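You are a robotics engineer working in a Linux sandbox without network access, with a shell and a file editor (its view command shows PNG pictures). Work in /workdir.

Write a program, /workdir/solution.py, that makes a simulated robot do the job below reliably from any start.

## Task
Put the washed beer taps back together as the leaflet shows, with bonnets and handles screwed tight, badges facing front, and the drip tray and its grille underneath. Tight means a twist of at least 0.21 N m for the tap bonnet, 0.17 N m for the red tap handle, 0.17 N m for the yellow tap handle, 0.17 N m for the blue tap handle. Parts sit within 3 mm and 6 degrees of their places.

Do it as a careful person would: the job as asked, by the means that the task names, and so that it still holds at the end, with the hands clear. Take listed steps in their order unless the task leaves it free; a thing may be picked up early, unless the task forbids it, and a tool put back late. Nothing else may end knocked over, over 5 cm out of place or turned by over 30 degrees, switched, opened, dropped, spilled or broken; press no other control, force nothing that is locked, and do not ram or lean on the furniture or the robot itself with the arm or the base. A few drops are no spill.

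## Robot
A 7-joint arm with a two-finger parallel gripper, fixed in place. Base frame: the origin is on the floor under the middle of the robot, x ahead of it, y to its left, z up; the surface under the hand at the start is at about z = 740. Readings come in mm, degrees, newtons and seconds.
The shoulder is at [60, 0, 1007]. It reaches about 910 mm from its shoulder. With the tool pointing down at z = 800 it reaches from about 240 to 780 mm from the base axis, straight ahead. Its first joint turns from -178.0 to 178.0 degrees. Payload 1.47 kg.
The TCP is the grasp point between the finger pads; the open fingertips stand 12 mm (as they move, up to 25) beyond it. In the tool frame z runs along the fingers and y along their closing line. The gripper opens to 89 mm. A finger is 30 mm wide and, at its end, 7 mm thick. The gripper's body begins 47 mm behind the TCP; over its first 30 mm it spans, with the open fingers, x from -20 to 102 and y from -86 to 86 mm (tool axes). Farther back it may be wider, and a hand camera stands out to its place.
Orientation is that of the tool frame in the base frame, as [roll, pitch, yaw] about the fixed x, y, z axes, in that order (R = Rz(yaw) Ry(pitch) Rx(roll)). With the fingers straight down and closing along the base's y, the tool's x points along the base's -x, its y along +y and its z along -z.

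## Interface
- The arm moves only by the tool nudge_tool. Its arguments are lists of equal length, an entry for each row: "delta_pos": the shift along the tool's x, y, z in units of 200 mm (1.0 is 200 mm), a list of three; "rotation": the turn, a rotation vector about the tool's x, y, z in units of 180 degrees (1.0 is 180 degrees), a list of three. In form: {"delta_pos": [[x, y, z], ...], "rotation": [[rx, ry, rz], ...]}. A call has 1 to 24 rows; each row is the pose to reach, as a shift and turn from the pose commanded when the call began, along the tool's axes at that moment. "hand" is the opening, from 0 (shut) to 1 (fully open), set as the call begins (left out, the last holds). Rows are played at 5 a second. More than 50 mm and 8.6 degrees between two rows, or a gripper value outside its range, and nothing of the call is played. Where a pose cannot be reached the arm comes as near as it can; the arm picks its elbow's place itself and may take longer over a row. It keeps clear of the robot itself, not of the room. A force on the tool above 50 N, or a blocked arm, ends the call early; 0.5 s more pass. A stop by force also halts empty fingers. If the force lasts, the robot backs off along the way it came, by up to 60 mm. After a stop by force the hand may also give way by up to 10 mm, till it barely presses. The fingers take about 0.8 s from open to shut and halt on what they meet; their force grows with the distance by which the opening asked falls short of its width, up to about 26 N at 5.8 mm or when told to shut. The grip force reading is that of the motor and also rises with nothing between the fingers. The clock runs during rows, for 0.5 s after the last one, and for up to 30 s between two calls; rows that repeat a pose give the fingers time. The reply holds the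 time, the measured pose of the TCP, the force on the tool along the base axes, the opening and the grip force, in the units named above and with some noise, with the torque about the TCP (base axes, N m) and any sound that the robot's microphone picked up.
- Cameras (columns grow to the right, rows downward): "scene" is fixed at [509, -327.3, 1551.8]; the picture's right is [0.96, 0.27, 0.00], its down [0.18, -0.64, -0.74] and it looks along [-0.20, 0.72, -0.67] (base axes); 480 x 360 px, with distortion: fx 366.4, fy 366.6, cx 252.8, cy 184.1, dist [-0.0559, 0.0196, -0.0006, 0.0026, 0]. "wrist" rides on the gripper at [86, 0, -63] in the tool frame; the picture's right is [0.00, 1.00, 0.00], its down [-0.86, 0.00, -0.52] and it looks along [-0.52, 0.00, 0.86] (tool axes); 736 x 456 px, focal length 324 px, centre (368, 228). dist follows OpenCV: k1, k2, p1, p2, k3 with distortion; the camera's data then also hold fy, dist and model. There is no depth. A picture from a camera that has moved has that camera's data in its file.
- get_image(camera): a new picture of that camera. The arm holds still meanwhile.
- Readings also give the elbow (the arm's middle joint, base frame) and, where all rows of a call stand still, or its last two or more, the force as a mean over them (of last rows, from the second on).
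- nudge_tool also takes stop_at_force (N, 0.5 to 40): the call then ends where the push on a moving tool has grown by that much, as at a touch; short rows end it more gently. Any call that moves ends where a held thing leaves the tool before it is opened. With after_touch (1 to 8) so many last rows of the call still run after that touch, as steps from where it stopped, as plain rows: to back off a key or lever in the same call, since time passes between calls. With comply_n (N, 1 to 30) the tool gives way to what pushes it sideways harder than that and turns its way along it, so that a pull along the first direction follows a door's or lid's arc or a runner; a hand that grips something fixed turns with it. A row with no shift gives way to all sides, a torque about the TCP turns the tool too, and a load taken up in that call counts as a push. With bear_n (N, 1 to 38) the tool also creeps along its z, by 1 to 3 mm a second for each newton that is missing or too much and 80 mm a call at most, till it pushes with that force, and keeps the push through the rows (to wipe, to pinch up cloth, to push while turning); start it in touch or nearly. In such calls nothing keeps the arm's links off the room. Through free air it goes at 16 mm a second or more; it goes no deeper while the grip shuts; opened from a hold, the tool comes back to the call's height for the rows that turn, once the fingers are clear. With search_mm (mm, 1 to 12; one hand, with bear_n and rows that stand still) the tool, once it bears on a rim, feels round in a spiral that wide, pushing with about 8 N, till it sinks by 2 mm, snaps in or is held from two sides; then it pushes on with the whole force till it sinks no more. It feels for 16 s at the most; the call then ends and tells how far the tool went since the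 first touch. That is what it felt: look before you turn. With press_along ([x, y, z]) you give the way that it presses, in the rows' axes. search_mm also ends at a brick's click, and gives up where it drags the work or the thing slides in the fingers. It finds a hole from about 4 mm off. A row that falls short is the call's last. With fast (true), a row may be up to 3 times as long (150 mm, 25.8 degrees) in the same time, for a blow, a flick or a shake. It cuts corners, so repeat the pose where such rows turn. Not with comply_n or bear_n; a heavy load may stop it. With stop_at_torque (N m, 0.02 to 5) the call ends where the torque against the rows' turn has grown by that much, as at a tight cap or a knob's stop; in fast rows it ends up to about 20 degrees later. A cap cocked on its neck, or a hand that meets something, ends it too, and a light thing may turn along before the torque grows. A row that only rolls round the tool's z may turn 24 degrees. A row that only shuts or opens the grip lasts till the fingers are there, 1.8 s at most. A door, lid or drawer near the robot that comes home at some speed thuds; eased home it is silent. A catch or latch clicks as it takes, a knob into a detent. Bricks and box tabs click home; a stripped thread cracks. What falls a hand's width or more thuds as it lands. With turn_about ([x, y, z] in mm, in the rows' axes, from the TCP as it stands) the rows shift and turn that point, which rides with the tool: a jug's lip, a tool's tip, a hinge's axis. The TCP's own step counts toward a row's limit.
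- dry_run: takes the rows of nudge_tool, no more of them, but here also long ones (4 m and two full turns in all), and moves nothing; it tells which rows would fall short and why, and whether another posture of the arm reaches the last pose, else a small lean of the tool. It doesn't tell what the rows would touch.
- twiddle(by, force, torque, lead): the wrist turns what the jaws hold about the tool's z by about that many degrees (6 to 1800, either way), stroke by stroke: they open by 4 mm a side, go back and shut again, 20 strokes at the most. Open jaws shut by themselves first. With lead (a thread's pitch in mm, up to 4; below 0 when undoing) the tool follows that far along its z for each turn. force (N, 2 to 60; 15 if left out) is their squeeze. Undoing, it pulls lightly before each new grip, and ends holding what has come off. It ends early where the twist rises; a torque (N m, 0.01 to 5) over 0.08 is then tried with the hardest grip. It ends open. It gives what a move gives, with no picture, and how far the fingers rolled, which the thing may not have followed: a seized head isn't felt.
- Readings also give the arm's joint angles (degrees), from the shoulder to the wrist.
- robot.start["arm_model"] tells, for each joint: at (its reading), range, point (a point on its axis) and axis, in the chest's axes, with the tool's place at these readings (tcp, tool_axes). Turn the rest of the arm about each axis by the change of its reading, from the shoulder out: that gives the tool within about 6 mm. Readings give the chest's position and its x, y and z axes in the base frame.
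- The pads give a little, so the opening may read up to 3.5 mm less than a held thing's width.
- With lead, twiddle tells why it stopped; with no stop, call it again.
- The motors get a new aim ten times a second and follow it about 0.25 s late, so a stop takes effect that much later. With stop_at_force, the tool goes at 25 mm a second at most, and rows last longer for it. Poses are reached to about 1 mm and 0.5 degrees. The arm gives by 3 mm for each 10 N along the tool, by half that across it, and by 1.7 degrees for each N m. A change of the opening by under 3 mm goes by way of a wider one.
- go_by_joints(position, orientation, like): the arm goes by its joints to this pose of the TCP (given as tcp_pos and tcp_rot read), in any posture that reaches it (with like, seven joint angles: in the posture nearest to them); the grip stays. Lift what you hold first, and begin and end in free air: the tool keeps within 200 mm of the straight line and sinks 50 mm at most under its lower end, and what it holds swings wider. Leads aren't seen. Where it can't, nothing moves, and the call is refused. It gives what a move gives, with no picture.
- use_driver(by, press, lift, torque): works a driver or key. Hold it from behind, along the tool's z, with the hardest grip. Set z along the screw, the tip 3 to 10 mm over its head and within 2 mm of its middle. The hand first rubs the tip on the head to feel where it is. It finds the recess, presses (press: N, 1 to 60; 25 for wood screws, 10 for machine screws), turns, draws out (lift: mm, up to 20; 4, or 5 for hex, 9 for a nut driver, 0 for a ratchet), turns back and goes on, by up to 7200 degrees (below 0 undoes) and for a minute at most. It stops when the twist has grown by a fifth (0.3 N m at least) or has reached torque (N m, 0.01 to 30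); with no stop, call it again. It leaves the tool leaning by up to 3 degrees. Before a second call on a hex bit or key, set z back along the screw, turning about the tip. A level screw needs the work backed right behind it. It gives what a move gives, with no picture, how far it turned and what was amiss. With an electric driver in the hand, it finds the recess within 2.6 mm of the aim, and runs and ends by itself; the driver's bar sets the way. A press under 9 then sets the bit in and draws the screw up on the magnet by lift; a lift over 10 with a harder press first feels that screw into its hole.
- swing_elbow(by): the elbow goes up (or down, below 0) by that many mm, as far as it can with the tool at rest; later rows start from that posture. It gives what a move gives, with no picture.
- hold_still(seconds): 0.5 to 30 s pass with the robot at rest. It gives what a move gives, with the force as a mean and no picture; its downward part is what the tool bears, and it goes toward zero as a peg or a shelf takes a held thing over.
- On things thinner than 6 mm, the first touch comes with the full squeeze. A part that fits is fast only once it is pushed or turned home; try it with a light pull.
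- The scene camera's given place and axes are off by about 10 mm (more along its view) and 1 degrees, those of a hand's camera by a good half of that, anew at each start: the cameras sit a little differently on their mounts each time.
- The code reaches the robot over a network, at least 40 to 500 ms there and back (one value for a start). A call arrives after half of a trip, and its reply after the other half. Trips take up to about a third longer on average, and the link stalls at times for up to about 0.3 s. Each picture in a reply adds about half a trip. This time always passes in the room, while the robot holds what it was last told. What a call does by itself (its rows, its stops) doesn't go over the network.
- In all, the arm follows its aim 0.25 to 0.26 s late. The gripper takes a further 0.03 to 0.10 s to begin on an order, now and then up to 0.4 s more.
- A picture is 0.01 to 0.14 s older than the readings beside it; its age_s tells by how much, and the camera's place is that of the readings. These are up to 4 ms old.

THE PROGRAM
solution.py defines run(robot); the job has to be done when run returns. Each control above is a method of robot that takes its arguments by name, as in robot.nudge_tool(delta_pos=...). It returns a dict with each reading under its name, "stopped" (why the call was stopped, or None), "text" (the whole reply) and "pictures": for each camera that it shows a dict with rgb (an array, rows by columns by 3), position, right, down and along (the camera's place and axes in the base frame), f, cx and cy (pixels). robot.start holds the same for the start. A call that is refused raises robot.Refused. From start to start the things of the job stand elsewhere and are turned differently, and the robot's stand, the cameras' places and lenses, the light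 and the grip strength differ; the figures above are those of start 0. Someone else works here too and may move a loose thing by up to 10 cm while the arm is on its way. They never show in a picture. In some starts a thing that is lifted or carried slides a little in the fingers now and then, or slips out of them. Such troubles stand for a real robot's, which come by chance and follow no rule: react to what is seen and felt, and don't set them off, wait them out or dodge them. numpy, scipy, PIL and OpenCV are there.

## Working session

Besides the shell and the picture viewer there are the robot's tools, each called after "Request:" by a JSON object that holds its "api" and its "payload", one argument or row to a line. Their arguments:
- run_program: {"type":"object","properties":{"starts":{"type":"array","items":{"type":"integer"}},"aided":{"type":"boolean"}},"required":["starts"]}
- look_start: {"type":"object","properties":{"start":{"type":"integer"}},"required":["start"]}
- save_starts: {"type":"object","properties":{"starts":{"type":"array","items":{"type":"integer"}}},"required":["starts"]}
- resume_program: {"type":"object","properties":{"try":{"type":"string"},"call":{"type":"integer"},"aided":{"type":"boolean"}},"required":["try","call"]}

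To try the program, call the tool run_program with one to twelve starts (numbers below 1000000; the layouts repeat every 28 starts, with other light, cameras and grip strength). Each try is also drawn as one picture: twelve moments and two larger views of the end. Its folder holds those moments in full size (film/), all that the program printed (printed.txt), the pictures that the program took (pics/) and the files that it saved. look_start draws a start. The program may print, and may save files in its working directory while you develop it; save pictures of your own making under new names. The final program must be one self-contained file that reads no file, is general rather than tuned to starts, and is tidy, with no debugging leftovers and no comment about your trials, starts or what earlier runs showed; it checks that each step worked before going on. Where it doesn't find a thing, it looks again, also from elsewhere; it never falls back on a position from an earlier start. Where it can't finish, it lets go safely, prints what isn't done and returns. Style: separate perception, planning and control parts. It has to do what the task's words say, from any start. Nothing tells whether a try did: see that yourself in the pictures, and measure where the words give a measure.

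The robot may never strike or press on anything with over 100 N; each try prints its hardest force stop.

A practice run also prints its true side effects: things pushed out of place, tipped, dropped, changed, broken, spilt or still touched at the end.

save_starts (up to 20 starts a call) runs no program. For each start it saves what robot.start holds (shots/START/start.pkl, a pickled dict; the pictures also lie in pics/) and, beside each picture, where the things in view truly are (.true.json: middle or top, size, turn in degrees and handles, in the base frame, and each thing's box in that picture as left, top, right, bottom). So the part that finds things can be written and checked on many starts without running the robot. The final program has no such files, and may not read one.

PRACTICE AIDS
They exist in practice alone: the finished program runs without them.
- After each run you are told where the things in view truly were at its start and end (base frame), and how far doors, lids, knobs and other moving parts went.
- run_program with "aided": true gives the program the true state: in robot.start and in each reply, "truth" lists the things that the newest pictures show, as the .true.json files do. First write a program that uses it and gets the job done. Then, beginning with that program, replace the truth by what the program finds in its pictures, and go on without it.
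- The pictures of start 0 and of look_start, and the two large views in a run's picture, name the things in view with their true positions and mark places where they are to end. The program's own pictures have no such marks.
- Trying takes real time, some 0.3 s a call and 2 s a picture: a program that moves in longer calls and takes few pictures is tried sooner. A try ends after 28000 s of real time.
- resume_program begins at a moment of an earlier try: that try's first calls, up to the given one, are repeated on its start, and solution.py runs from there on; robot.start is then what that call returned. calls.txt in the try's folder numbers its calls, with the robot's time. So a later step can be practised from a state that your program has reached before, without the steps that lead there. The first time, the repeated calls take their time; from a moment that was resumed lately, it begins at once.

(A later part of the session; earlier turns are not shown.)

```bash
cd /workdir && cat src/10_head.py src/15_solids.py src/20_views.py
```

```text
"""Put the washed beer taps back together in the order of their leaflet.

Lengths are in mm, angles in degrees and forces in N. The tower's frame has its origin on the
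column's axis, x towards the back, y to the left as seen from the front, and the base's z.
"""
from dataclasses import dataclass, replace
from functools import lru_cache
from itertools import takewhile

import cv2
import numpy as np
from scipy.optimize import least_squares
from scipy.sparse.csgraph import dijkstra
from scipy.spatial.transform import Rotation

# ======================================================================================
# Shapes of the things (heights are counted from the bench top)
# ======================================================================================

NOMINAL_BENCH_Z = 740.0

PLATE_X, PLATE_Y, PLATE_TOP = (-159.0, 44.0), 130.0, 4.0
RAIL_X, RAIL_Y, RAIL_TOP = (-62.0, -54.0), (110.0, 120.0), 15.0
STUD_X, STUD_RADIUS, STUD_TOP, NECK_TOP = -72.0, 4.75, 258.0, 210.0
SOCKET_HALF, SOCKET_FOOT, SOCKET_TOP = (11.0, 16.0), 212.0, 228.0
BAR_RADIUS, BAR_HALF, BAR_HEIGHT, COLUMN_RADIUS = 27.0, 112.0, 185.0, 27.0
SPOUT_X, SPOUT_HEIGHT = -108.0, 149.0
TAP_Y = {"red": 76.0, "yellow": 0.0, "blue": -76.0}

RINGS = ("washer", "seal", "collar")
RADIUS = {"washer": 9.5, "seal": 9.5, "collar": 9.5, "bonnet": 15.0, "handle": 12.4, "badge": 29.0}
HEIGHT = {"washer": 10.0, "seal": 8.0, "collar": 12.0, "bonnet": 30.0, "handle": 84.0, "badge": 78.0,
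          "tray": 24.0, "grille": 22.0}
SEAT = {"washer": 210.0, "seal": 220.0, "collar": 231.0, "bonnet": 201.0, "handle": 243.0, "badge": 214.0,
        "tray": 5.0, "grille": 23.0}
BOARD_TOP, RACK_SEAT = 14.0, 6.0
BADGE_CENTRE, BADGE_HALF = 49.0, 6.0
TRAY_HALF, TRAY_WALL, TRAY_X = (45.0, 108.0), 3.0, -106.5
GRILLE_HALF, GRILLE_TOP, FIN_Y, FIN_HALF = (40.5, 103.5), 5.0, 87.0, (25.0, 2.5)
LEAFLET_HALF, LEAFLET_LENGTH, LEAFLET_LEAN, LEAFLET_FOOT = 210.0, 300.0, 30.0, 6.0


# ======================================================================================
# Geometry
# ======================================================================================

UP = np.array([0.0, 0.0, 1.0])
TOOL_DOWN = np.diag([-1.0, 1.0, -1.0])


def unit(v):
    return v / np.linalg.norm(v, axis=-1, keepdims=True)


def wrap(angle, period=360.0):
    return (angle + period / 2) % period - period / 2


def bearing(v):
    return float(np.degrees(np.arctan2(v[1], v[0])))


def heading(angle):
    return np.array([np.cos(np.radians(angle)), np.sin(np.radians(angle)), 0.0])


def turn_z(angle):
    cosine, sine = np.cos(np.radians(angle)), np.sin(np.radians(angle))
    return np.array([[cosine, -sine, 0.0], [sine, cosine, 0.0], [0.0, 0.0, 1.0]])


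def turn_by(vector):
    return Rotation.from_rotvec(vector, degrees=True).as_matrix()


def turn_vector(matrix):
    return Rotation.from_matrix(matrix).as_rotvec(degrees=True)


@dataclass
class Frame:
    """A rigid placement: origin and axes (as columns) in an outer frame."""
    origin: np.ndarray
    axes: np.ndarray

    @classmethod
    def flat(cls, x, y, z, yaw=0.0):
        return cls(np.array([x, y, z], float), turn_z(yaw))

    @property
    def yaw(self):
        return bearing(self.axes[:, 0])

    def outer(self, points):
        return np.asarray(points, float) @ self.axes.T + self.origin

    def inner(self, points):
        return (np.asarray(points, float) - self.origin) @ self.axes

    def inverse(self):
        return Frame(-self.origin @ self.axes, self.axes.T)

    def __matmul__(self, other):
        return Frame(self.outer(other.origin), self.axes @ other.axes)


@dataclass
class Pose:
    """A tool pose. yaw is the way the hand camera looks and counts whole turns; a pitch above
    zero swings the fingertips that way, a roll above zero swings them to the left. With
    bent_up, the wrist is bent upwards from the forearm."""
    point: np.ndarray
    yaw: float
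    pitch: float = 0.0
    roll: float = 0.0
    bent_up: bool = False

    @property
    def axes(self):
        angles = [self.yaw, -self.pitch, self.roll]
        return Rotation.from_euler("ZYX", angles, degrees=True).as_matrix() @ TOOL_DOWN

    @property
    def frame(self):
        return Frame(np.asarray(self.point, float), self.axes)

    @classmethod
    def of(cls, frame, near_yaw, bent_up=False):
        yaw, pitch, roll = Rotation.from_matrix(frame.axes @ TOOL_DOWN).as_euler("ZYX", degrees=True)
        return cls(frame.origin.copy(), near_yaw + wrap(yaw - near_yaw), -pitch, roll, bent_up)

    def shifted(self, shift):
        return replace(self, point=self.point + np.asarray(shift, float))

    def raised(self, by):
        return self.shifted(by * UP)

    def at_height(self, z):
        return self.raised(z - self.point[2])

    def towards(self, other, share):
        def mix(a, b):
            return a + share * (b - a)
        return Pose(mix(self.point, other.point), mix(self.yaw, other.yaw),
                    mix(self.pitch, other.pitch), mix(self.roll, other.roll), other.bent_up)

    def turned_about(self, point, angle):
        """The pose after a turn about the upright through a point."""
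        return replace(self, point=point + turn_z(angle) @ (self.point - point), yaw=self.yaw + angle)


@dataclass
class Solid:
    """A box about its frame's origin, whose edges along z may be rounded up to a cylinder."""
    frame: Frame
    half: np.ndarray
    rounding: float = 0.0

    @classmethod
    def block(cls, x, y, z):
        bounds = np.array([x, y, z], float)
        return cls(Frame(bounds.mean(axis=1), np.eye(3)), np.ptp(bounds, axis=1) / 2)

    @classmethod
    def rod(cls, start, end, radius):
        way = np.subtract(end, start, dtype=float)
        axes = Rotation.align_vectors([way], [UP])[0].as_matrix()
        return cls(Frame(start + way / 2, axes), np.array([radius, radius, np.linalg.norm(way) / 2]), radius)

    def within(self, frame):
        return replace(self, frame=frame @ self.frame)

    def balls(self, largest):
        """Rows of (x, y, z, radius) that fill the solid."""
        radius = min(largest, self.half.min())
        inset = self.half - radius
        lines = [np.linspace(-side, side, 1 + int(np.ceil(2 * side / max(1.4 * radius, 8.0)))) for side in inset]
        centres = np.stack(np.meshgrid(*lines), axis=-1).reshape(-1, 3)
        if self.rounding:
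            reach = np.maximum(np.linalg.norm(centres[:, :2], axis=1, keepdims=True), 1e-9)
            centres[:, :2] *= np.minimum(1.0, inset[0] / reach)
        return np.column_stack([self.frame.outer(centres), np.full(len(centres), radius)])


class Space:
    """Solids, packed for quick distances."""

    def __init__(self, solids):
        self.axes = np.float32([solid.frame.axes for solid in solids])
        self.origins = np.float32([solid.frame.origin for solid in solids])
        self.halves = np.float32([solid.half for solid in solids])
        self.roundings = np.float32([solid.rounding for solid in solids])

    def distance(self, points, limit):
        """From each point to the nearest solid (below zero inside it), up to a limit."""
        flat = np.float32(points).reshape(-1, 3)
        spans = np.einsum("sij,sj->si", np.abs(self.axes), self.halves) + limit
        near = np.all((self.origins + spans > flat.min(axis=0)) & (self.origins - spans < flat.max(axis=0)), axis=1)
        rounding = self.roundings[near, None]
        beyond = np.abs(self.axes[near].transpose(0, 2, 1) @ (flat.T - self.origins[near, :, None]))
        x, y, z = (beyond - self.halves[near, :, None]).transpose(1, 0, 2)

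        def corner(a, b):
            return np.sqrt(np.maximum(a, 0) ** 2 + np.maximum(b, 0) ** 2) + np.minimum(np.maximum(a, b), 0)

        distances = corner(corner(x + rounding, y + rounding) - rounding, z)
        return distances.min(axis=0, initial=limit).reshape(np.shape(points)[:-1])


# ======================================================================================
# Perception: pictures and the hand camera's calibration
# ======================================================================================

CAMERA_IN_TOOL = np.array([86.0, 0.0, -63.0])


def fingertip_depth(opening):
    """How far the fingertips stand beyond the TCP; the fingers swing on 55 mm links."""
    return float(np.sqrt(55.0 ** 2 - (opening / 2 - 9.0) ** 2) - 30.0)


class Mount:
    """How the hand camera really sits, as a correction of the place that its pictures state."""

    def __init__(self):
        self.error = np.zeros(6)
        self.offsets = []

    def note(self, stated, tool):
        self.offsets.append(stated.origin - tool.outer(CAMERA_IN_TOOL))

    def correct(self, stated, error=None):
        error = self.error if error is None else error
        origin = stated.outer(error[:3]) - np.median(self.offsets, axis=0)
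        return Frame(origin, stated.axes @ turn_by(error[3:]))


class View:
    """A picture of the hand camera, with the tool's pose and opening at that time."""

    def __init__(self, picture, tool, opening, mount):
        self.rgb = np.ascontiguousarray(picture["rgb"], dtype=np.uint8)
        self.smooth = cv2.GaussianBlur(self.rgb.astype(np.float32), (0, 0), 0.6)
        axes = np.array([picture["right"], picture["down"], picture["along"]], float).T
        self.stated = Frame(np.array(picture["position"], float), Rotation.from_matrix(axes).as_matrix())
        self.focal = float(picture["f"])
        self.centre = np.array([picture["cx"], picture["cy"]], float) - 0.5
        self.tool, self.opening, self.mount = tool, opening, mount
        mount.note(self.stated, tool)
        self.refresh()

    def refresh(self):
        self.camera = self.mount.correct(self.stated)
        self.eye = self.camera.origin
        self.clear = self._clear_of_fingers()

    def project(self, points):
        local = self.camera.inner(points)
        return self.centre + self.focal * local[..., :2] / np.maximum(local[..., 2:], 1e-3)

    def rays(self, pixels, camera=None):
        flat = (np.asarray(pixels, float) - self.centre) / self.focal
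        local = np.concatenate([flat, np.ones_like(flat[..., :1])], axis=-1)
        return local @ (camera or self.camera).axes.T

    def on_level(self, pixels, z):
        rays = self.rays(pixels)
        return self.eye + rays * (z - self.eye[2]) / np.minimum(rays[..., 2:], -1e-3)

    def sample(self, image, pixels):
        pixels = np.asarray(pixels, np.float32)
        grid = np.clip(pixels if pixels.ndim == 3 else pixels.reshape(1, -1, 2), -9, 9999)
        values = cv2.remap(image, grid, None, cv2.INTER_LINEAR)
        return values.reshape(pixels.shape[:-1] + image.shape[2:])

    def shows(self, points):
        """Which points lie in the picture and not behind a finger."""
        return self.sample(self.clear, self.project(points)) == 255

    def _clear_of_fingers(self):
        mask = np.full(self.rgb.shape[:2], 255, np.uint8)
        tip, gap = fingertip_depth(self.opening), self.opening / 2
        blocks = [((-1.5, 10.0), (tip + 2, tip - 20)), ((-1.5, 17.0), (tip - 14, tip - 50)),
                  ((-12.0, 43.0), (tip - 44, -60.0))]
        for side in (-1, 1):
            for across, depth in blocks:
                corners = [(x, side * (gap + y), z) for x in (-18, 18) for y in across for z in depth]
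                pixels = self.project(self.tool.outer(corners))
                cv2.fillConvexPoly(mask, cv2.convexHull(np.round(pixels).astype(np.int32)), 0)
        return mask


def calibrate(mount, views):
    """Find the camera's mounting error from features matched between views.

    Returns the number of matches that agree with the result.
    """
    sift = cv2.SIFT_create(nfeatures=2500, contrastThreshold=0.012, enable_precise_upscale=True)
    features = []
    for view in views:
        keys, codes = sift.detectAndCompute(cv2.cvtColor(view.rgb, cv2.COLOR_RGB2GRAY), view.clear)
        features.append((np.array([key.pt for key in keys]), codes))

    def misfit(error, pairs):
        cameras = [mount.correct(view.stated, error) for view in views]
        distances = []
        for i, j, pixels_i, pixels_j in pairs:
            ray_i, ray_j = views[i].rays(pixels_i, cameras[i]), views[j].rays(pixels_j, cameras[j])
            base = cameras[j].origin - cameras[i].origin
            line_i, line_j = np.cross(base, ray_j), np.cross(ray_i, base)
            norm = np.hypot(np.linalg.norm(line_i @ cameras[i].axes[:, :2], axis=1),
                            np.linalg.norm(line_j @ cameras[j].axes[:, :2], axis=1))
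            distances.append(views[i].focal * np.sum(ray_i * line_i, axis=1) / np.maximum(norm, 1e-9))
        return np.concatenate(distances)

    pairs = []
    for i, (pixels_i, codes_i) in enumerate(features):
        for j, (pixels_j, codes_j) in enumerate(features[:i]):
            if min(len(pixels_i), len(pixels_j)) < 10 or np.linalg.norm(views[i].eye - views[j].eye) < 30:
                continue
            found = [a for a, b in cv2.BFMatcher().knnMatch(codes_i, codes_j, k=2)
                     if a.distance < 0.78 * b.distance]
            a, b = pixels_i[[m.queryIdx for m in found]], pixels_j[[m.trainIdx for m in found]]
            near = np.abs(misfit(mount.error, [(i, j, a, b)])) < 18 if found else []
            if np.sum(near) >= 8:
                pairs.append((i, j, a[near], b[near]))
    if not pairs:
        return 0
    for scale in (5.0, 1.5, 0.4):
        mount.error = least_squares(misfit, mount.error, args=(pairs,), loss="cauchy", f_scale=scale).x
    for view in views:
        view.refresh()
    return int(np.sum(np.abs(misfit(mount.error, pairs)) < 0.8))


class Plan:
    """A level grid of points, for looking at a picture as if from straight above."""

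    def __init__(self, frame, x_range, y_range, step):
        self.frame, self.step = frame, step
        self.corner = np.array([x_range[0], y_range[0]], float)
        x, y = np.meshgrid(np.arange(*x_range, step), np.arange(*y_range, step))
        self.local = np.stack([x, y, np.zeros_like(x)], axis=-1)

    def points(self, height):
        return self.frame.outer(self.local + height * UP)

    def draw(self, view, image, height):
        """The image on the grid at this height, and which cells it covers."""
        pixels = view.project(self.points(height))
        return view.sample(image, pixels), view.sample(view.clear, pixels) == 255

    def point(self, column, row, height=0.0):
        return self.frame.outer([*(self.corner + self.step * np.array([column, row])), height])

    def cell(self, point):
        return np.round((self.frame.inner(point)[:2] - self.corner) / self.step).astype(int)


def wood_colour(view, plan, share):
    """The colour of the warmest share of what a view shows of a plan, or None if that is little."""
    rgb, seen = plan.draw(view, view.rgb, 0.0)
    colours = rgb[seen].astype(float)
    if len(colours) < 60:
        return None
    warmth = np.minimum(colours[:, 0], 2 * colours[:, 1] - colours[:, 0] / 2) - colours[:, 2]
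    return np.median(colours[warmth >= np.quantile(warmth, 1 - share)], axis=0)


def against_wood(rgb, wood):
    """Lightness, redness and blueness on a log scale, all zero for the bench's wood."""
    logs = np.log((rgb.astype(np.float32) + 8) / (wood.astype(np.float32) + 8))
    red, green, blue = np.moveaxis(logs, -1, 0)
    return np.stack([logs.mean(axis=-1), red - green, blue - green], axis=-1)


def ramp(value, low, high):
    return np.clip((value - low) / (high - low), 0.0, 1.0).astype(np.float32)
```

```bash
cd /workdir && cat src/30_outline.py src/40_tower.py src/45_things.py
```

```text
# ======================================================================================
# Perception: fitting known outlines to pictures
# ======================================================================================
# An outline is an array of rows (point, tangent) in a thing's own frame. A shape is a function
# that gives the outline that is seen from an eye, whose place is given in that frame too.


def line(start, end, spacing=3.0):
    start, end = np.array(start, float), np.array(end, float)
    count = max(2, int(np.linalg.norm(end - start) / spacing))
    shares = (np.arange(count)[:, None] + 0.5) / count
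    return np.hstack([start + shares * (end - start), np.tile(unit(end - start), (count, 1))])


def arc(centre, radius, middle=0.0, half=180.0, spacing=1.5, plane=(0, 1)):
    count = max(3, int(2 * np.radians(half) * radius / spacing))
    angles = np.radians(middle + half * (2 * (np.arange(count) + 0.5) / count - 1))[:, None]
    u, v = np.eye(3)[list(plane)]
    return np.hstack([np.array(centre, float) + radius * (np.cos(angles) * u + np.sin(angles) * v),
                      np.cos(angles) * v - np.sin(angles) * u])


def flanks(eye, foot, top, radii, spacing=1.5):
    """The two sides of an upright cylinder or cone."""
    foot, top = np.array(foot, float), np.array(top, float)
    away = eye - foot
    spread = np.degrees(np.arccos(min(1.0, radii[0] / max(np.hypot(*away[:2]), 1e-6))))
    ways = [heading(bearing(away) + side * spread) for side in (-1, 1)]
    return np.vstack([line(foot + radii[0] * way, top + radii[1] * way, spacing) for way in ways])


def rounded_rim(eye, centre, radius, rounding, far=True):
    """The far or near half of a level, rounded edge, as it stands against the background."""
    rim = arc(centre, radius - rounding, bearing(eye - centre) + 180 * far, 85.0, spacing=1.0)
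    normals = unit(np.cross(eye - rim[:, :3], rim[:, 3:]))
    outward = np.sign(np.sum(normals * (rim[:, :3] - centre), axis=1, keepdims=True))
    return np.hstack([rim[:, :3] + rounding * outward * normals, rim[:, 3:]])


def box_outline(eye, low, high, spacing=2.0, foot=False):
    """The silhouette of a box, with or without the edges on which it stands."""
    bounds = np.array([low, high], float)
    facing = np.array([eye < bounds[0], eye > bounds[1]])
    edges = []
    for along, a, b in ((0, 1, 2), (1, 0, 2), (2, 0, 1)):
        for i, j in ((0, 0), (0, 1), (1, 0), (1, 1)):
            if facing[i, a] != facing[j, b] and (foot or b != 2 or j == 1):
                ends = bounds.copy()
                ends[:, a], ends[:, b] = bounds[i, a], bounds[j, b]
                edges.append(line(ends[0], ends[1], spacing))
    return np.vstack(edges)


def rectangle(half_x, half_y, z, corner=0.0, spacing=3.0):
    return np.vstack([line((s * half_x, corner - half_y, z), (s * half_x, half_y - corner, z), spacing)
                      for s in (-1, 1)]
                     + [line((corner - half_x, s * half_y, z), (half_x - corner, s * half_y, z), spacing)
                        for s in (-1, 1)])


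def nearest_edges(view, points, tangents, reach):
    """For each outline point: the clearest edge across it, the way across, and its contrast."""
    pixels = view.project(points)
    along = unit(view.project(points + 0.5 * tangents) - pixels + 1e-9)
    across = along[:, ::-1] * [-1, 1]
    steps = np.arange(-reach - 1.0, reach + 1.01, 0.5)
    grid = pixels[:, None] + steps[:, None] * across[:, None]
    profile = sum(view.sample(view.smooth, grid + shift * along[:, None]) for shift in (-1, 0, 1)) / 3
    slope = np.linalg.norm(profile[:, 2:] - profile[:, :-2], axis=-1)
    before, here, after = slope[:, :-2], slope[:, 1:-1], slope[:, 2:]
    steps = steps[2:-2]
    rating = np.where((here >= before) & (here > after), np.sqrt(here), 0) * np.exp(-(steps / reach) ** 2)
    best = np.arange(len(pixels)), rating.argmax(axis=1)
    bend = np.minimum(before[best] - 2 * here[best] + after[best], -1e-6)
    offset = steps[best[1]] + np.clip(0.25 * (before[best] - after[best]) / bend, -0.5, 0.5)
    return pixels + offset[:, None] * across, across, np.where(rating[best] > 0, here[best], 0.0)


def fit_shape(views, frame, shape, free, reaches=(6, 4, 2.5, 2)):
    """Move a frame till its shape lies on the pictures' edges.

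    free names the ways it may move: x, y, z, and turns a, b, c about these axes. Returns the
    frame and the share of the outline in view that is backed by an edge.
    """
    chosen = ["xyzabc".index(way) for way in free]
    support = 0.0

    def moved(values):
        step = np.zeros(6)
        step[chosen] = values
        return frame @ Frame(step[:3], turn_by(step[3:]))

    def misfit(values):
        trial = moved(values)
        gaps = [weight * np.sum((view.project(trial.outer(points)) - edges) * across, axis=1)
                for view, points, edges, across, weight in matches]
        return np.concatenate(gaps + [0.05 * values])

    for reach in reaches:
        matches = []
        for view in views:
            outline = shape(frame.inner(view.eye))
            outline = outline[view.shows(frame.outer(outline[:, :3]))] if len(outline) else outline
            if len(outline) >= 8:
                edges, across, contrast = nearest_edges(
                    view, frame.outer(outline[:, :3]), outline[:, 3:] @ frame.axes.T, reach)
                matches.append((view, outline[:, :3], edges, across, ramp(contrast, 3.0, 12.0)))
        if not matches:
            return frame, 0.0
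        result = least_squares(misfit, np.zeros(len(chosen)), loss="cauchy", f_scale=reach / 5)
        frame = moved(result.x)
        weights = np.concatenate([match[-1] for match in matches])
        support = float(np.mean((weights > 0.3) & (np.abs(result.fun[:len(weights)]) < 0.8 * weights)))
    return frame, support


def edge_field(view, plan, height):
    """A picture's edges on a plan, as doubled angles: which side is the lighter doesn't count."""
    image, seen = plan.draw(view, np.log(view.rgb.astype(np.float32) + 8), height)
    image = cv2.GaussianBlur(image, (0, 0), 0.8 / plan.step)
    dx, dy = (cv2.Sobel(image, -1, *order, scale=0.125 / plan.step) for order in ((1, 0), (0, 1)))
    power = np.sum(dx * dx + dy * dy, axis=-1)
    weight = seen * ramp(np.sqrt(power), 0.02, 0.08) / (power + 1e-9)
    return np.sum(dx * dx - dy * dy, axis=-1) * weight, np.sum(2 * dx * dy, axis=-1) * weight


def edge_votes(field, plan, outline, yaw=0.0):
    """How well a level outline, turned by yaw, lies on a field's edges at each cell (up to 1)."""
    points, tangents = (outline.reshape(-1, 2, 3) @ turn_z(yaw).T).transpose(1, 0, 2)
    size = int(np.abs(points).max() / plan.step) + 3
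    cells = points[:, :2] / plan.step + size
    doubled = 2 * np.arctan2(tangents[:, 1], tangents[:, 0])
    spread = np.maximum(1 - np.abs(cells[:, :, None] - np.arange(2 * size + 1)), 0)
    kernels = [(spread[:, 1].T * part(doubled)) @ spread[:, 0] / -len(cells) for part in (np.cos, np.sin)]
    return sum(cv2.filter2D(layer, -1, kernel, borderType=cv2.BORDER_CONSTANT)
               for layer, kernel in zip(field, kernels))


def best_views(scores, count):
    """The mean of each cell's best scores, so that views in which it is hidden don't count."""
    return np.sort(scores, axis=0)[-count:].mean(axis=0)


def peaks(plan, score, least, gap, height=0.0):
    """The points and scores of a map's peaks, the best first."""
    score, found = score.astype(np.float32), []
    while score.max() >= least:
        _, top, _, cell = cv2.minMaxLoc(score)
        found.append((plan.point(*cell, height), top))
        cv2.circle(score, cell, int(gap / plan.step), -1.0, -1)
    return found


def match_patches(plan, layers, seen, patches, yaws):
    """The best level placement of a template made of rectangles, and how well it fits.

    A patch is (layer, weight, rectangles); the score sums the weighted means of the layers over
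    the rectangles (x0, x1, y0, y1). Cells that are not seen count as undecided.
    """
    span = max(np.hypot(x, y) for _, _, boxes in patches for box in boxes for x in box[:2] for y in box[2:])
    size = int(span / plan.step) + 2
    grid = np.stack(np.meshgrid(*[np.arange(-size, size + 1) * plan.step] * 2), axis=-1)
    layers = [np.where(seen, layer - 0.5, 0).astype(np.float32) for layer in layers]
    best = (-np.inf, None)
    for yaw in yaws:
        x, y = np.moveaxis(grid @ turn_z(yaw)[:2, :2], -1, 0)
        kernels = np.zeros((len(layers),) + x.shape, np.float32)
        for layer, weight, boxes in patches:
            cover = sum(ramp(np.minimum(np.minimum(x - x0, x1 - x), np.minimum(y - y0, y1 - y)),
                             -plan.step / 2, plan.step / 2) for x0, x1, y0, y1 in boxes)
            kernels[layer] += weight * cover / cover.sum()
        score = sum(cv2.filter2D(layer, -1, kernel, borderType=cv2.BORDER_CONSTANT)
                    for layer, kernel in zip(layers, kernels))
        _, top, _, (column, row) = cv2.minMaxLoc(score)
        if top > best[0]:
            best = (top, Frame(plan.point(column, row), plan.frame.axes @ turn_z(yaw)))
    return best[1], best[0] / (0.5 * sum(abs(weight) for _, weight, _ in patches))


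# ======================================================================================
# Perception: the tower
# ======================================================================================


def greyness(tones):
    """1 for metal, black and white things, 0 for wood."""
    return ramp(tones[..., 2] - tones[..., 1], 0.12, 0.32)


def darkness(tones):
    return ramp(-tones[..., 0], 0.7, 1.15)


def dark_lines(tones, width):
    """1 for streaks that are darker than both their sides and under so many cells wide."""
    lightness = np.ascontiguousarray(tones[..., 0])
    return ramp(cv2.morphologyEx(lightness, cv2.MORPH_BLACKHAT, np.ones((width, width), np.uint8)), 0.1, 0.45)


def tower_shape(eye):
    (front, back), side = PLATE_X, PLATE_Y
    edges = [box_outline(eye, (front, -side, 0), (back, side, PLATE_TOP), spacing=6.0)]
    for y in TAP_Y.values():
        edges.append(box_outline(eye, (-SOCKET_HALF[0], y - SOCKET_HALF[1], SOCKET_FOOT + 2),
                                 (SOCKET_HALF[0], y + SOCKET_HALF[1], SOCKET_TOP), spacing=1.5))
        edges.append(flanks(eye, (STUD_X, y, NECK_TOP + 5), (STUD_X, y, STUD_TOP - 2), [STUD_RADIUS] * 2))
    return np.vstack(edges)


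def tower_solids(tower, but_stud=None):
    solids = [Solid.block(PLATE_X, (-PLATE_Y, PLATE_Y), (0, PLATE_TOP + 0.5)),
              Solid.block(RAIL_X, (-RAIL_Y[1], RAIL_Y[1]), (0, RAIL_TOP)),
              Solid.rod((0, 0, 0), (0, 0, 14), 40.0), Solid.rod((0, 0, 0), (0, 0, BAR_HEIGHT), COLUMN_RADIUS),
              Solid.rod((0, -BAR_HALF, BAR_HEIGHT), (0, BAR_HALF, BAR_HEIGHT), BAR_RADIUS)]
    for side in (-1, 1):
        solids.append(Solid.block((PLATE_X[0], RAIL_X[1]), (side * RAIL_Y[0], side * (RAIL_Y[1] + 4)), (0, RAIL_TOP)))
    for tap, y in TAP_Y.items():
        half_x, half_y = SOCKET_HALF
        solids += [Solid.block((-half_x, half_x), (y - half_y, y + half_y), (BAR_HEIGHT, SOCKET_TOP)),
                   Solid.rod((0, y, BAR_HEIGHT), (-40, y, BAR_HEIGHT), 17.0),
                   Solid.rod((0, y, BAR_HEIGHT), (STUD_X - 16, y, BAR_HEIGHT), 13.0),
                   Solid.rod((STUD_X - 8, y, BAR_HEIGHT), (SPOUT_X, y, SPOUT_HEIGHT + 16), 9.0),
                   Solid.rod((SPOUT_X, y, SPOUT_HEIGHT), (SPOUT_X, y, SPOUT_HEIGHT + 22), 8.0)]
        if tap != but_stud:
            solids += [Solid.rod((STUD_X, y, BAR_HEIGHT), (STUD_X, y, NECK_TOP), 10.0),
                       Solid.rod((STUD_X, y, NECK_TOP), (STUD_X, y, STUD_TOP), STUD_RADIUS)]
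    return [solid.within(tower) for solid in solids]


def find_tower(view, near=None):
    """A first placement of the tower, from its grey plate and black tray rails, and its score."""
    if near is None:
        plan, yaws = Plan(Frame.flat(0, 0, NOMINAL_BENCH_Z), (-100, 950), (-900, 900), 5.0), range(-90, 91, 5)
    else:
        plan, yaws = Plan(near, (-330, 90), (-260, 260), 2.0), np.arange(-5, 5.1, 1.0)
    wood = wood_colour(view, plan, 0.1)
    if wood is None:
        return near, 0.0
    tones, seen = plan.draw(view, against_wood(cv2.GaussianBlur(view.rgb, (0, 0), 1.0), wood), 9.0)
    (front, back), side, (inner, outer) = PLATE_X, PLATE_Y, RAIL_Y
    patches = [(0, 1.0, [(front + 6, back - 12, 6 - side, side - 6)]),
               (0, -0.5, [(front, back, side + 8, side + 22)]),
               (0, -0.5, [(front, back, -side - 22, -side - 8)]),
               (0, -0.3, [(front - 16, front - 6, -side, side)]),
               (1, 0.7, [(RAIL_X[0] - 3, RAIL_X[1] + 3, -outer, outer)]),
               (1, 0.7, [(front + 10, RAIL_X[0], inner, outer), (front + 10, RAIL_X[0], -outer, -inner)]),
               (1, -0.7, [(front + 8, RAIL_X[0] - 14, 14 - inner, inner - 14)])]
    return match_patches(plan, [greyness(tones), dark_lines(tones, int(35 / plan.step))], seen, patches, yaws)


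def refine_tower(views, rough):
    """The tower's exact frame and the support of its outline, from calibrated views."""
    best = (rough, 0.0)
    for view in views:
        start, score = find_tower(view, rough)
        if score > 0.6:
            start, _ = fit_shape(views, start, tower_shape, "xyc", reaches=(8, 6, 4))
            best = max(best, fit_shape(views, start, tower_shape, "xyzc", reaches=(4, 3, 2, 2)), key=lambda fit: fit[1])
        if best[1] > 0.6:
            break
    return best


# ======================================================================================
# Perception: the loose things
# ======================================================================================


@dataclass(eq=False)
class Thing:
    """A part. Its frame stands at the middle of its foot; a badge's face looks along -x."""
    kind: str
    frame: Frame
    colour: str = ""
    fitted_at: str = ""

    @property
    def name(self):
        return f"{self.colour} {self.kind}".strip()

    @property
    def middle(self):
        return self.frame.outer(HEIGHT[self.kind] / 2 * UP)

    def shape(self, eye):
        if self.kind in RINGS or self.kind == "bonnet":
            return sleeve_shape(eye, RADIUS[self.kind], HEIGHT[self.kind])
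        return {"handle": handle_shape, "badge": badge_shape, "tray": tray_shape, "grille": grille_shape}[self.kind](eye)

    @property
    def body(self):
        """Its solids, in its own frame."""
        height = HEIGHT[self.kind]
        if self.kind == "badge":
            return [Solid.rod((-BADGE_HALF, 0, BADGE_CENTRE), (BADGE_HALF, 0, BADGE_CENTRE), RADIUS["badge"]),
                    Solid.block((-5, 5), (-14, 14), (0, 22))]
        if self.kind == "tray":
            x, y = TRAY_HALF
            return ([Solid.block((-x, x), (-y, y), (0, 2))]
                    + [Solid.block((s * x, s * (x - TRAY_WALL)), (-y, y), (0, height)) for s in (-1, 1)]
                    + [Solid.block((-x, x), (s * y, s * (y - TRAY_WALL)), (0, height)) for s in (-1, 1)])
        if self.kind == "grille":
            (x, y), (long, thick) = GRILLE_HALF, FIN_HALF
            return ([Solid.block((-x, x), (-y, y), (0, GRILLE_TOP))]
                    + [Solid.block((-long, long), (y - thick, y + thick), (0, height)) for y in (-FIN_Y, FIN_Y)])
        return [Solid.rod((0, 0, 0), (0, 0, height), RADIUS[self.kind])]

    @property
    def solids(self):
        return [solid.within(self.frame) for solid in self.body]


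def sleeve_shape(eye, radius, height):
    ends = (0.8 * UP, (height - 0.8) * UP)
    near, far = ends if eye[2] > height / 2 else ends[::-1]
    return np.vstack([rounded_rim(eye, far, radius, 0.8), rounded_rim(eye, near, radius, 0.8, far=False),
                      flanks(eye, *ends, (radius, radius), spacing=1.0)])


def handle_shape(eye):
    radius, height = RADIUS["handle"], HEIGHT["handle"]
    return np.vstack([rounded_rim(eye, (height - 5) * UP, radius, 5.0),
                      flanks(eye, 18 * UP, (height - 8) * UP, (8.3, radius), spacing=2.0),
                      rounded_rim(eye, 0.8 * UP, 9.0, 0.8, far=False)])


def badge_shape(eye):
    """The disc is a short sleeve that lies on its side; from the front, its face shows too."""
    disc = Frame(np.array([BADGE_HALF, 0.0, BADGE_CENTRE]), turn_by([0, -90, 0]))
    outline = sleeve_shape(disc.inner(eye), RADIUS["badge"], 2 * BADGE_HALF)[::2]
    if eye[0] < -0.2 * np.linalg.norm(eye):
        outline = np.vstack([outline, arc(2 * BADGE_HALF * UP, RADIUS["badge"] - 1.5, spacing=2.0)])
    outline = np.hstack([disc.outer(outline[:, :3]), outline[:, 3:] @ disc.axes.T])
    return outline[(np.abs(outline[:, 1]) > 15) | (outline[:, 2] > BADGE_CENTRE)]


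def tray_shape(eye):
    return rectangle(*TRAY_HALF, HEIGHT["tray"] - 1.0, corner=8.0)


def grille_shape(eye):
    x, y = GRILLE_HALF
    return box_outline(eye, (-x, -y, 0.0), (x, y, GRILLE_TOP), spacing=3.0, foot=True)


def paints(tones):
    """How much each pixel shows of each of the taps' colours."""
    redness, blueness = tones[..., 1], tones[..., 2]
    return {"red": ramp(redness, 0.3, 0.5) * ramp(blueness, -0.25, -0.1),
            "yellow": ramp(-blueness, 0.45, 0.7) * ramp(-redness, -0.35, -0.25),
            "blue": ramp(blueness, 0.35, 0.5) * ramp(blueness - redness, 0.55, 0.75)}


def tones_at(views, wood, points):
    """The typical tones of some points, for each view that shows most of them."""
    shown = [(view, view.shows(points)) for view in views]
    return np.array([np.median(against_wood(view.sample(view.rgb, view.project(points[seen])), wood), axis=0)
                     for view, seen in shown if seen.mean() > 0.5]).reshape(-1, 3)


def name_ring(views, wood, top):
    """White is a washer, green a seal and brass a collar."""
    _, redness, blueness = np.median(tones_at(views, wood, arc(top, 7.5)[:, :3]), axis=0)
    return "seal" if redness < -0.3 else "washer" if blueness > 0.1 else "collar"


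def round_tops(views, plan, height, radius):
    """Level circles at this height: their middles, each with the views that show it best."""
    circle = arc((0, 0, 0), radius, spacing=0.5)
    votes = np.array([edge_votes(edge_field(view, plan, height), plan, circle) for view in views])
    count = min(3, len(views))
    tops = []
    for point, _ in peaks(plan, best_views(votes, count), 0.58 if count > 1 else 0.5, 1.5 * radius, height):
        column, row = plan.cell(point)
        tops.append((point, [views[i] for i in np.argsort(votes[:, row, column])[-count:]]))
    return tops


def refined(thing, views, free, reaches=(4, 3, 2)):
    """The thing, moved onto its outline in the pictures, and that outline's support."""
    frame, support = fit_shape(views, thing.frame, thing.shape, free, reaches)
    return replace(thing, frame=frame), support


def find_sleeves(views, wood, plan, floor=0.0):
    """The rings and bonnets that stand on a level."""
    def standing(top):
        return Frame(top + (plan.frame.origin[2] + floor - top[2]) * UP, plan.frame.axes)

    found = [refined(Thing("bonnet", standing(top)), best, "xy")
             for top, best in round_tops(views, plan, floor + HEIGHT["bonnet"], RADIUS["bonnet"] - 0.3)]
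    found += [refined(Thing(name_ring(best, wood, top), standing(top)), best, "xy")
              for top, best in round_tops(views, plan, floor + HEIGHT["washer"], RADIUS["washer"] - 0.3)]
    return found


def find_handles(views, wood, plan, floor=BOARD_TOP):
    found = []
    for top, best in round_tops(views, plan, floor + HEIGHT["handle"] - 4, RADIUS["handle"] - 0.5):
        paint = paints(np.median(tones_at(best, wood, arc(top, 6.0)[:, :3]), axis=0))
        colour = max(paint, key=paint.get)
        if paint[colour] > 0.5:
            foot = Frame(top - (HEIGHT["handle"] - 4) * UP, plan.frame.axes)
            found.append(refined(Thing("handle", foot, colour), best, "xy"))
    return found


def find_badges(views, wood, plan):
    """The badges in their rack, by the colours of their faces."""
    painted = [paints(against_wood(view.rgb, wood)) for view in views]
    found = []
    for colour in TAP_Y:
        votes = []
        for view, paint in zip(views, painted):
            layers = [plan.draw(view, paint[colour], RACK_SEAT + BADGE_CENTRE + rise)[0] for rise in (-14, 0, 14)]
            votes.append(cv2.blur(sum(layers) / 3, (3, int(40 / plan.step) | 1)))
        fits = [refined(Thing("badge", Frame(point, plan.frame.axes) @ Frame.flat(0, 0, 0, yaw)
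                              @ Frame.flat(BADGE_HALF, 0, 0), colour), views, "xyc", (8, 5, 3, 2))
                for point, _ in peaks(plan, best_views(votes, min(2, len(views))), 0.3, 35.0, RACK_SEAT)[:3]
                for yaw in (-12, 12)]
        found += [max(fits, key=lambda fit: fit[1])] if fits else []
    return found


def find_pan(kind, views, plan, floor=0.0):
    """The tray or the grille: the best rectangle of its size, and its outline's support."""
    half, top = (TRAY_HALF, HEIGHT["tray"] - 1) if kind == "tray" else (GRILLE_HALF, GRILLE_TOP - 1)
    field = np.sum([edge_field(view, plan, floor + top) for view in views], axis=0)
    field /= np.maximum(np.sum([plan.draw(view, view.clear, floor + top)[1] for view in views], axis=0), 1)
    outline = rectangle(*half, 0.0, corner=6.0, spacing=1.0)
    maps = [(yaw, edge_votes(field, plan, outline, yaw)) for yaw in np.arange(-90, 90, 2.0)]
    fits = []
    for yaw, votes in sorted(maps, key=lambda entry: -entry[1].max())[:3]:
        point = plan.point(*cv2.minMaxLoc(votes)[3], floor)
        fits.append(refined(Thing(kind, Frame(point, plan.frame.axes @ turn_z(yaw))), views, "xyc"))
    return max(fits, key=lambda fit: fit[1])
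```

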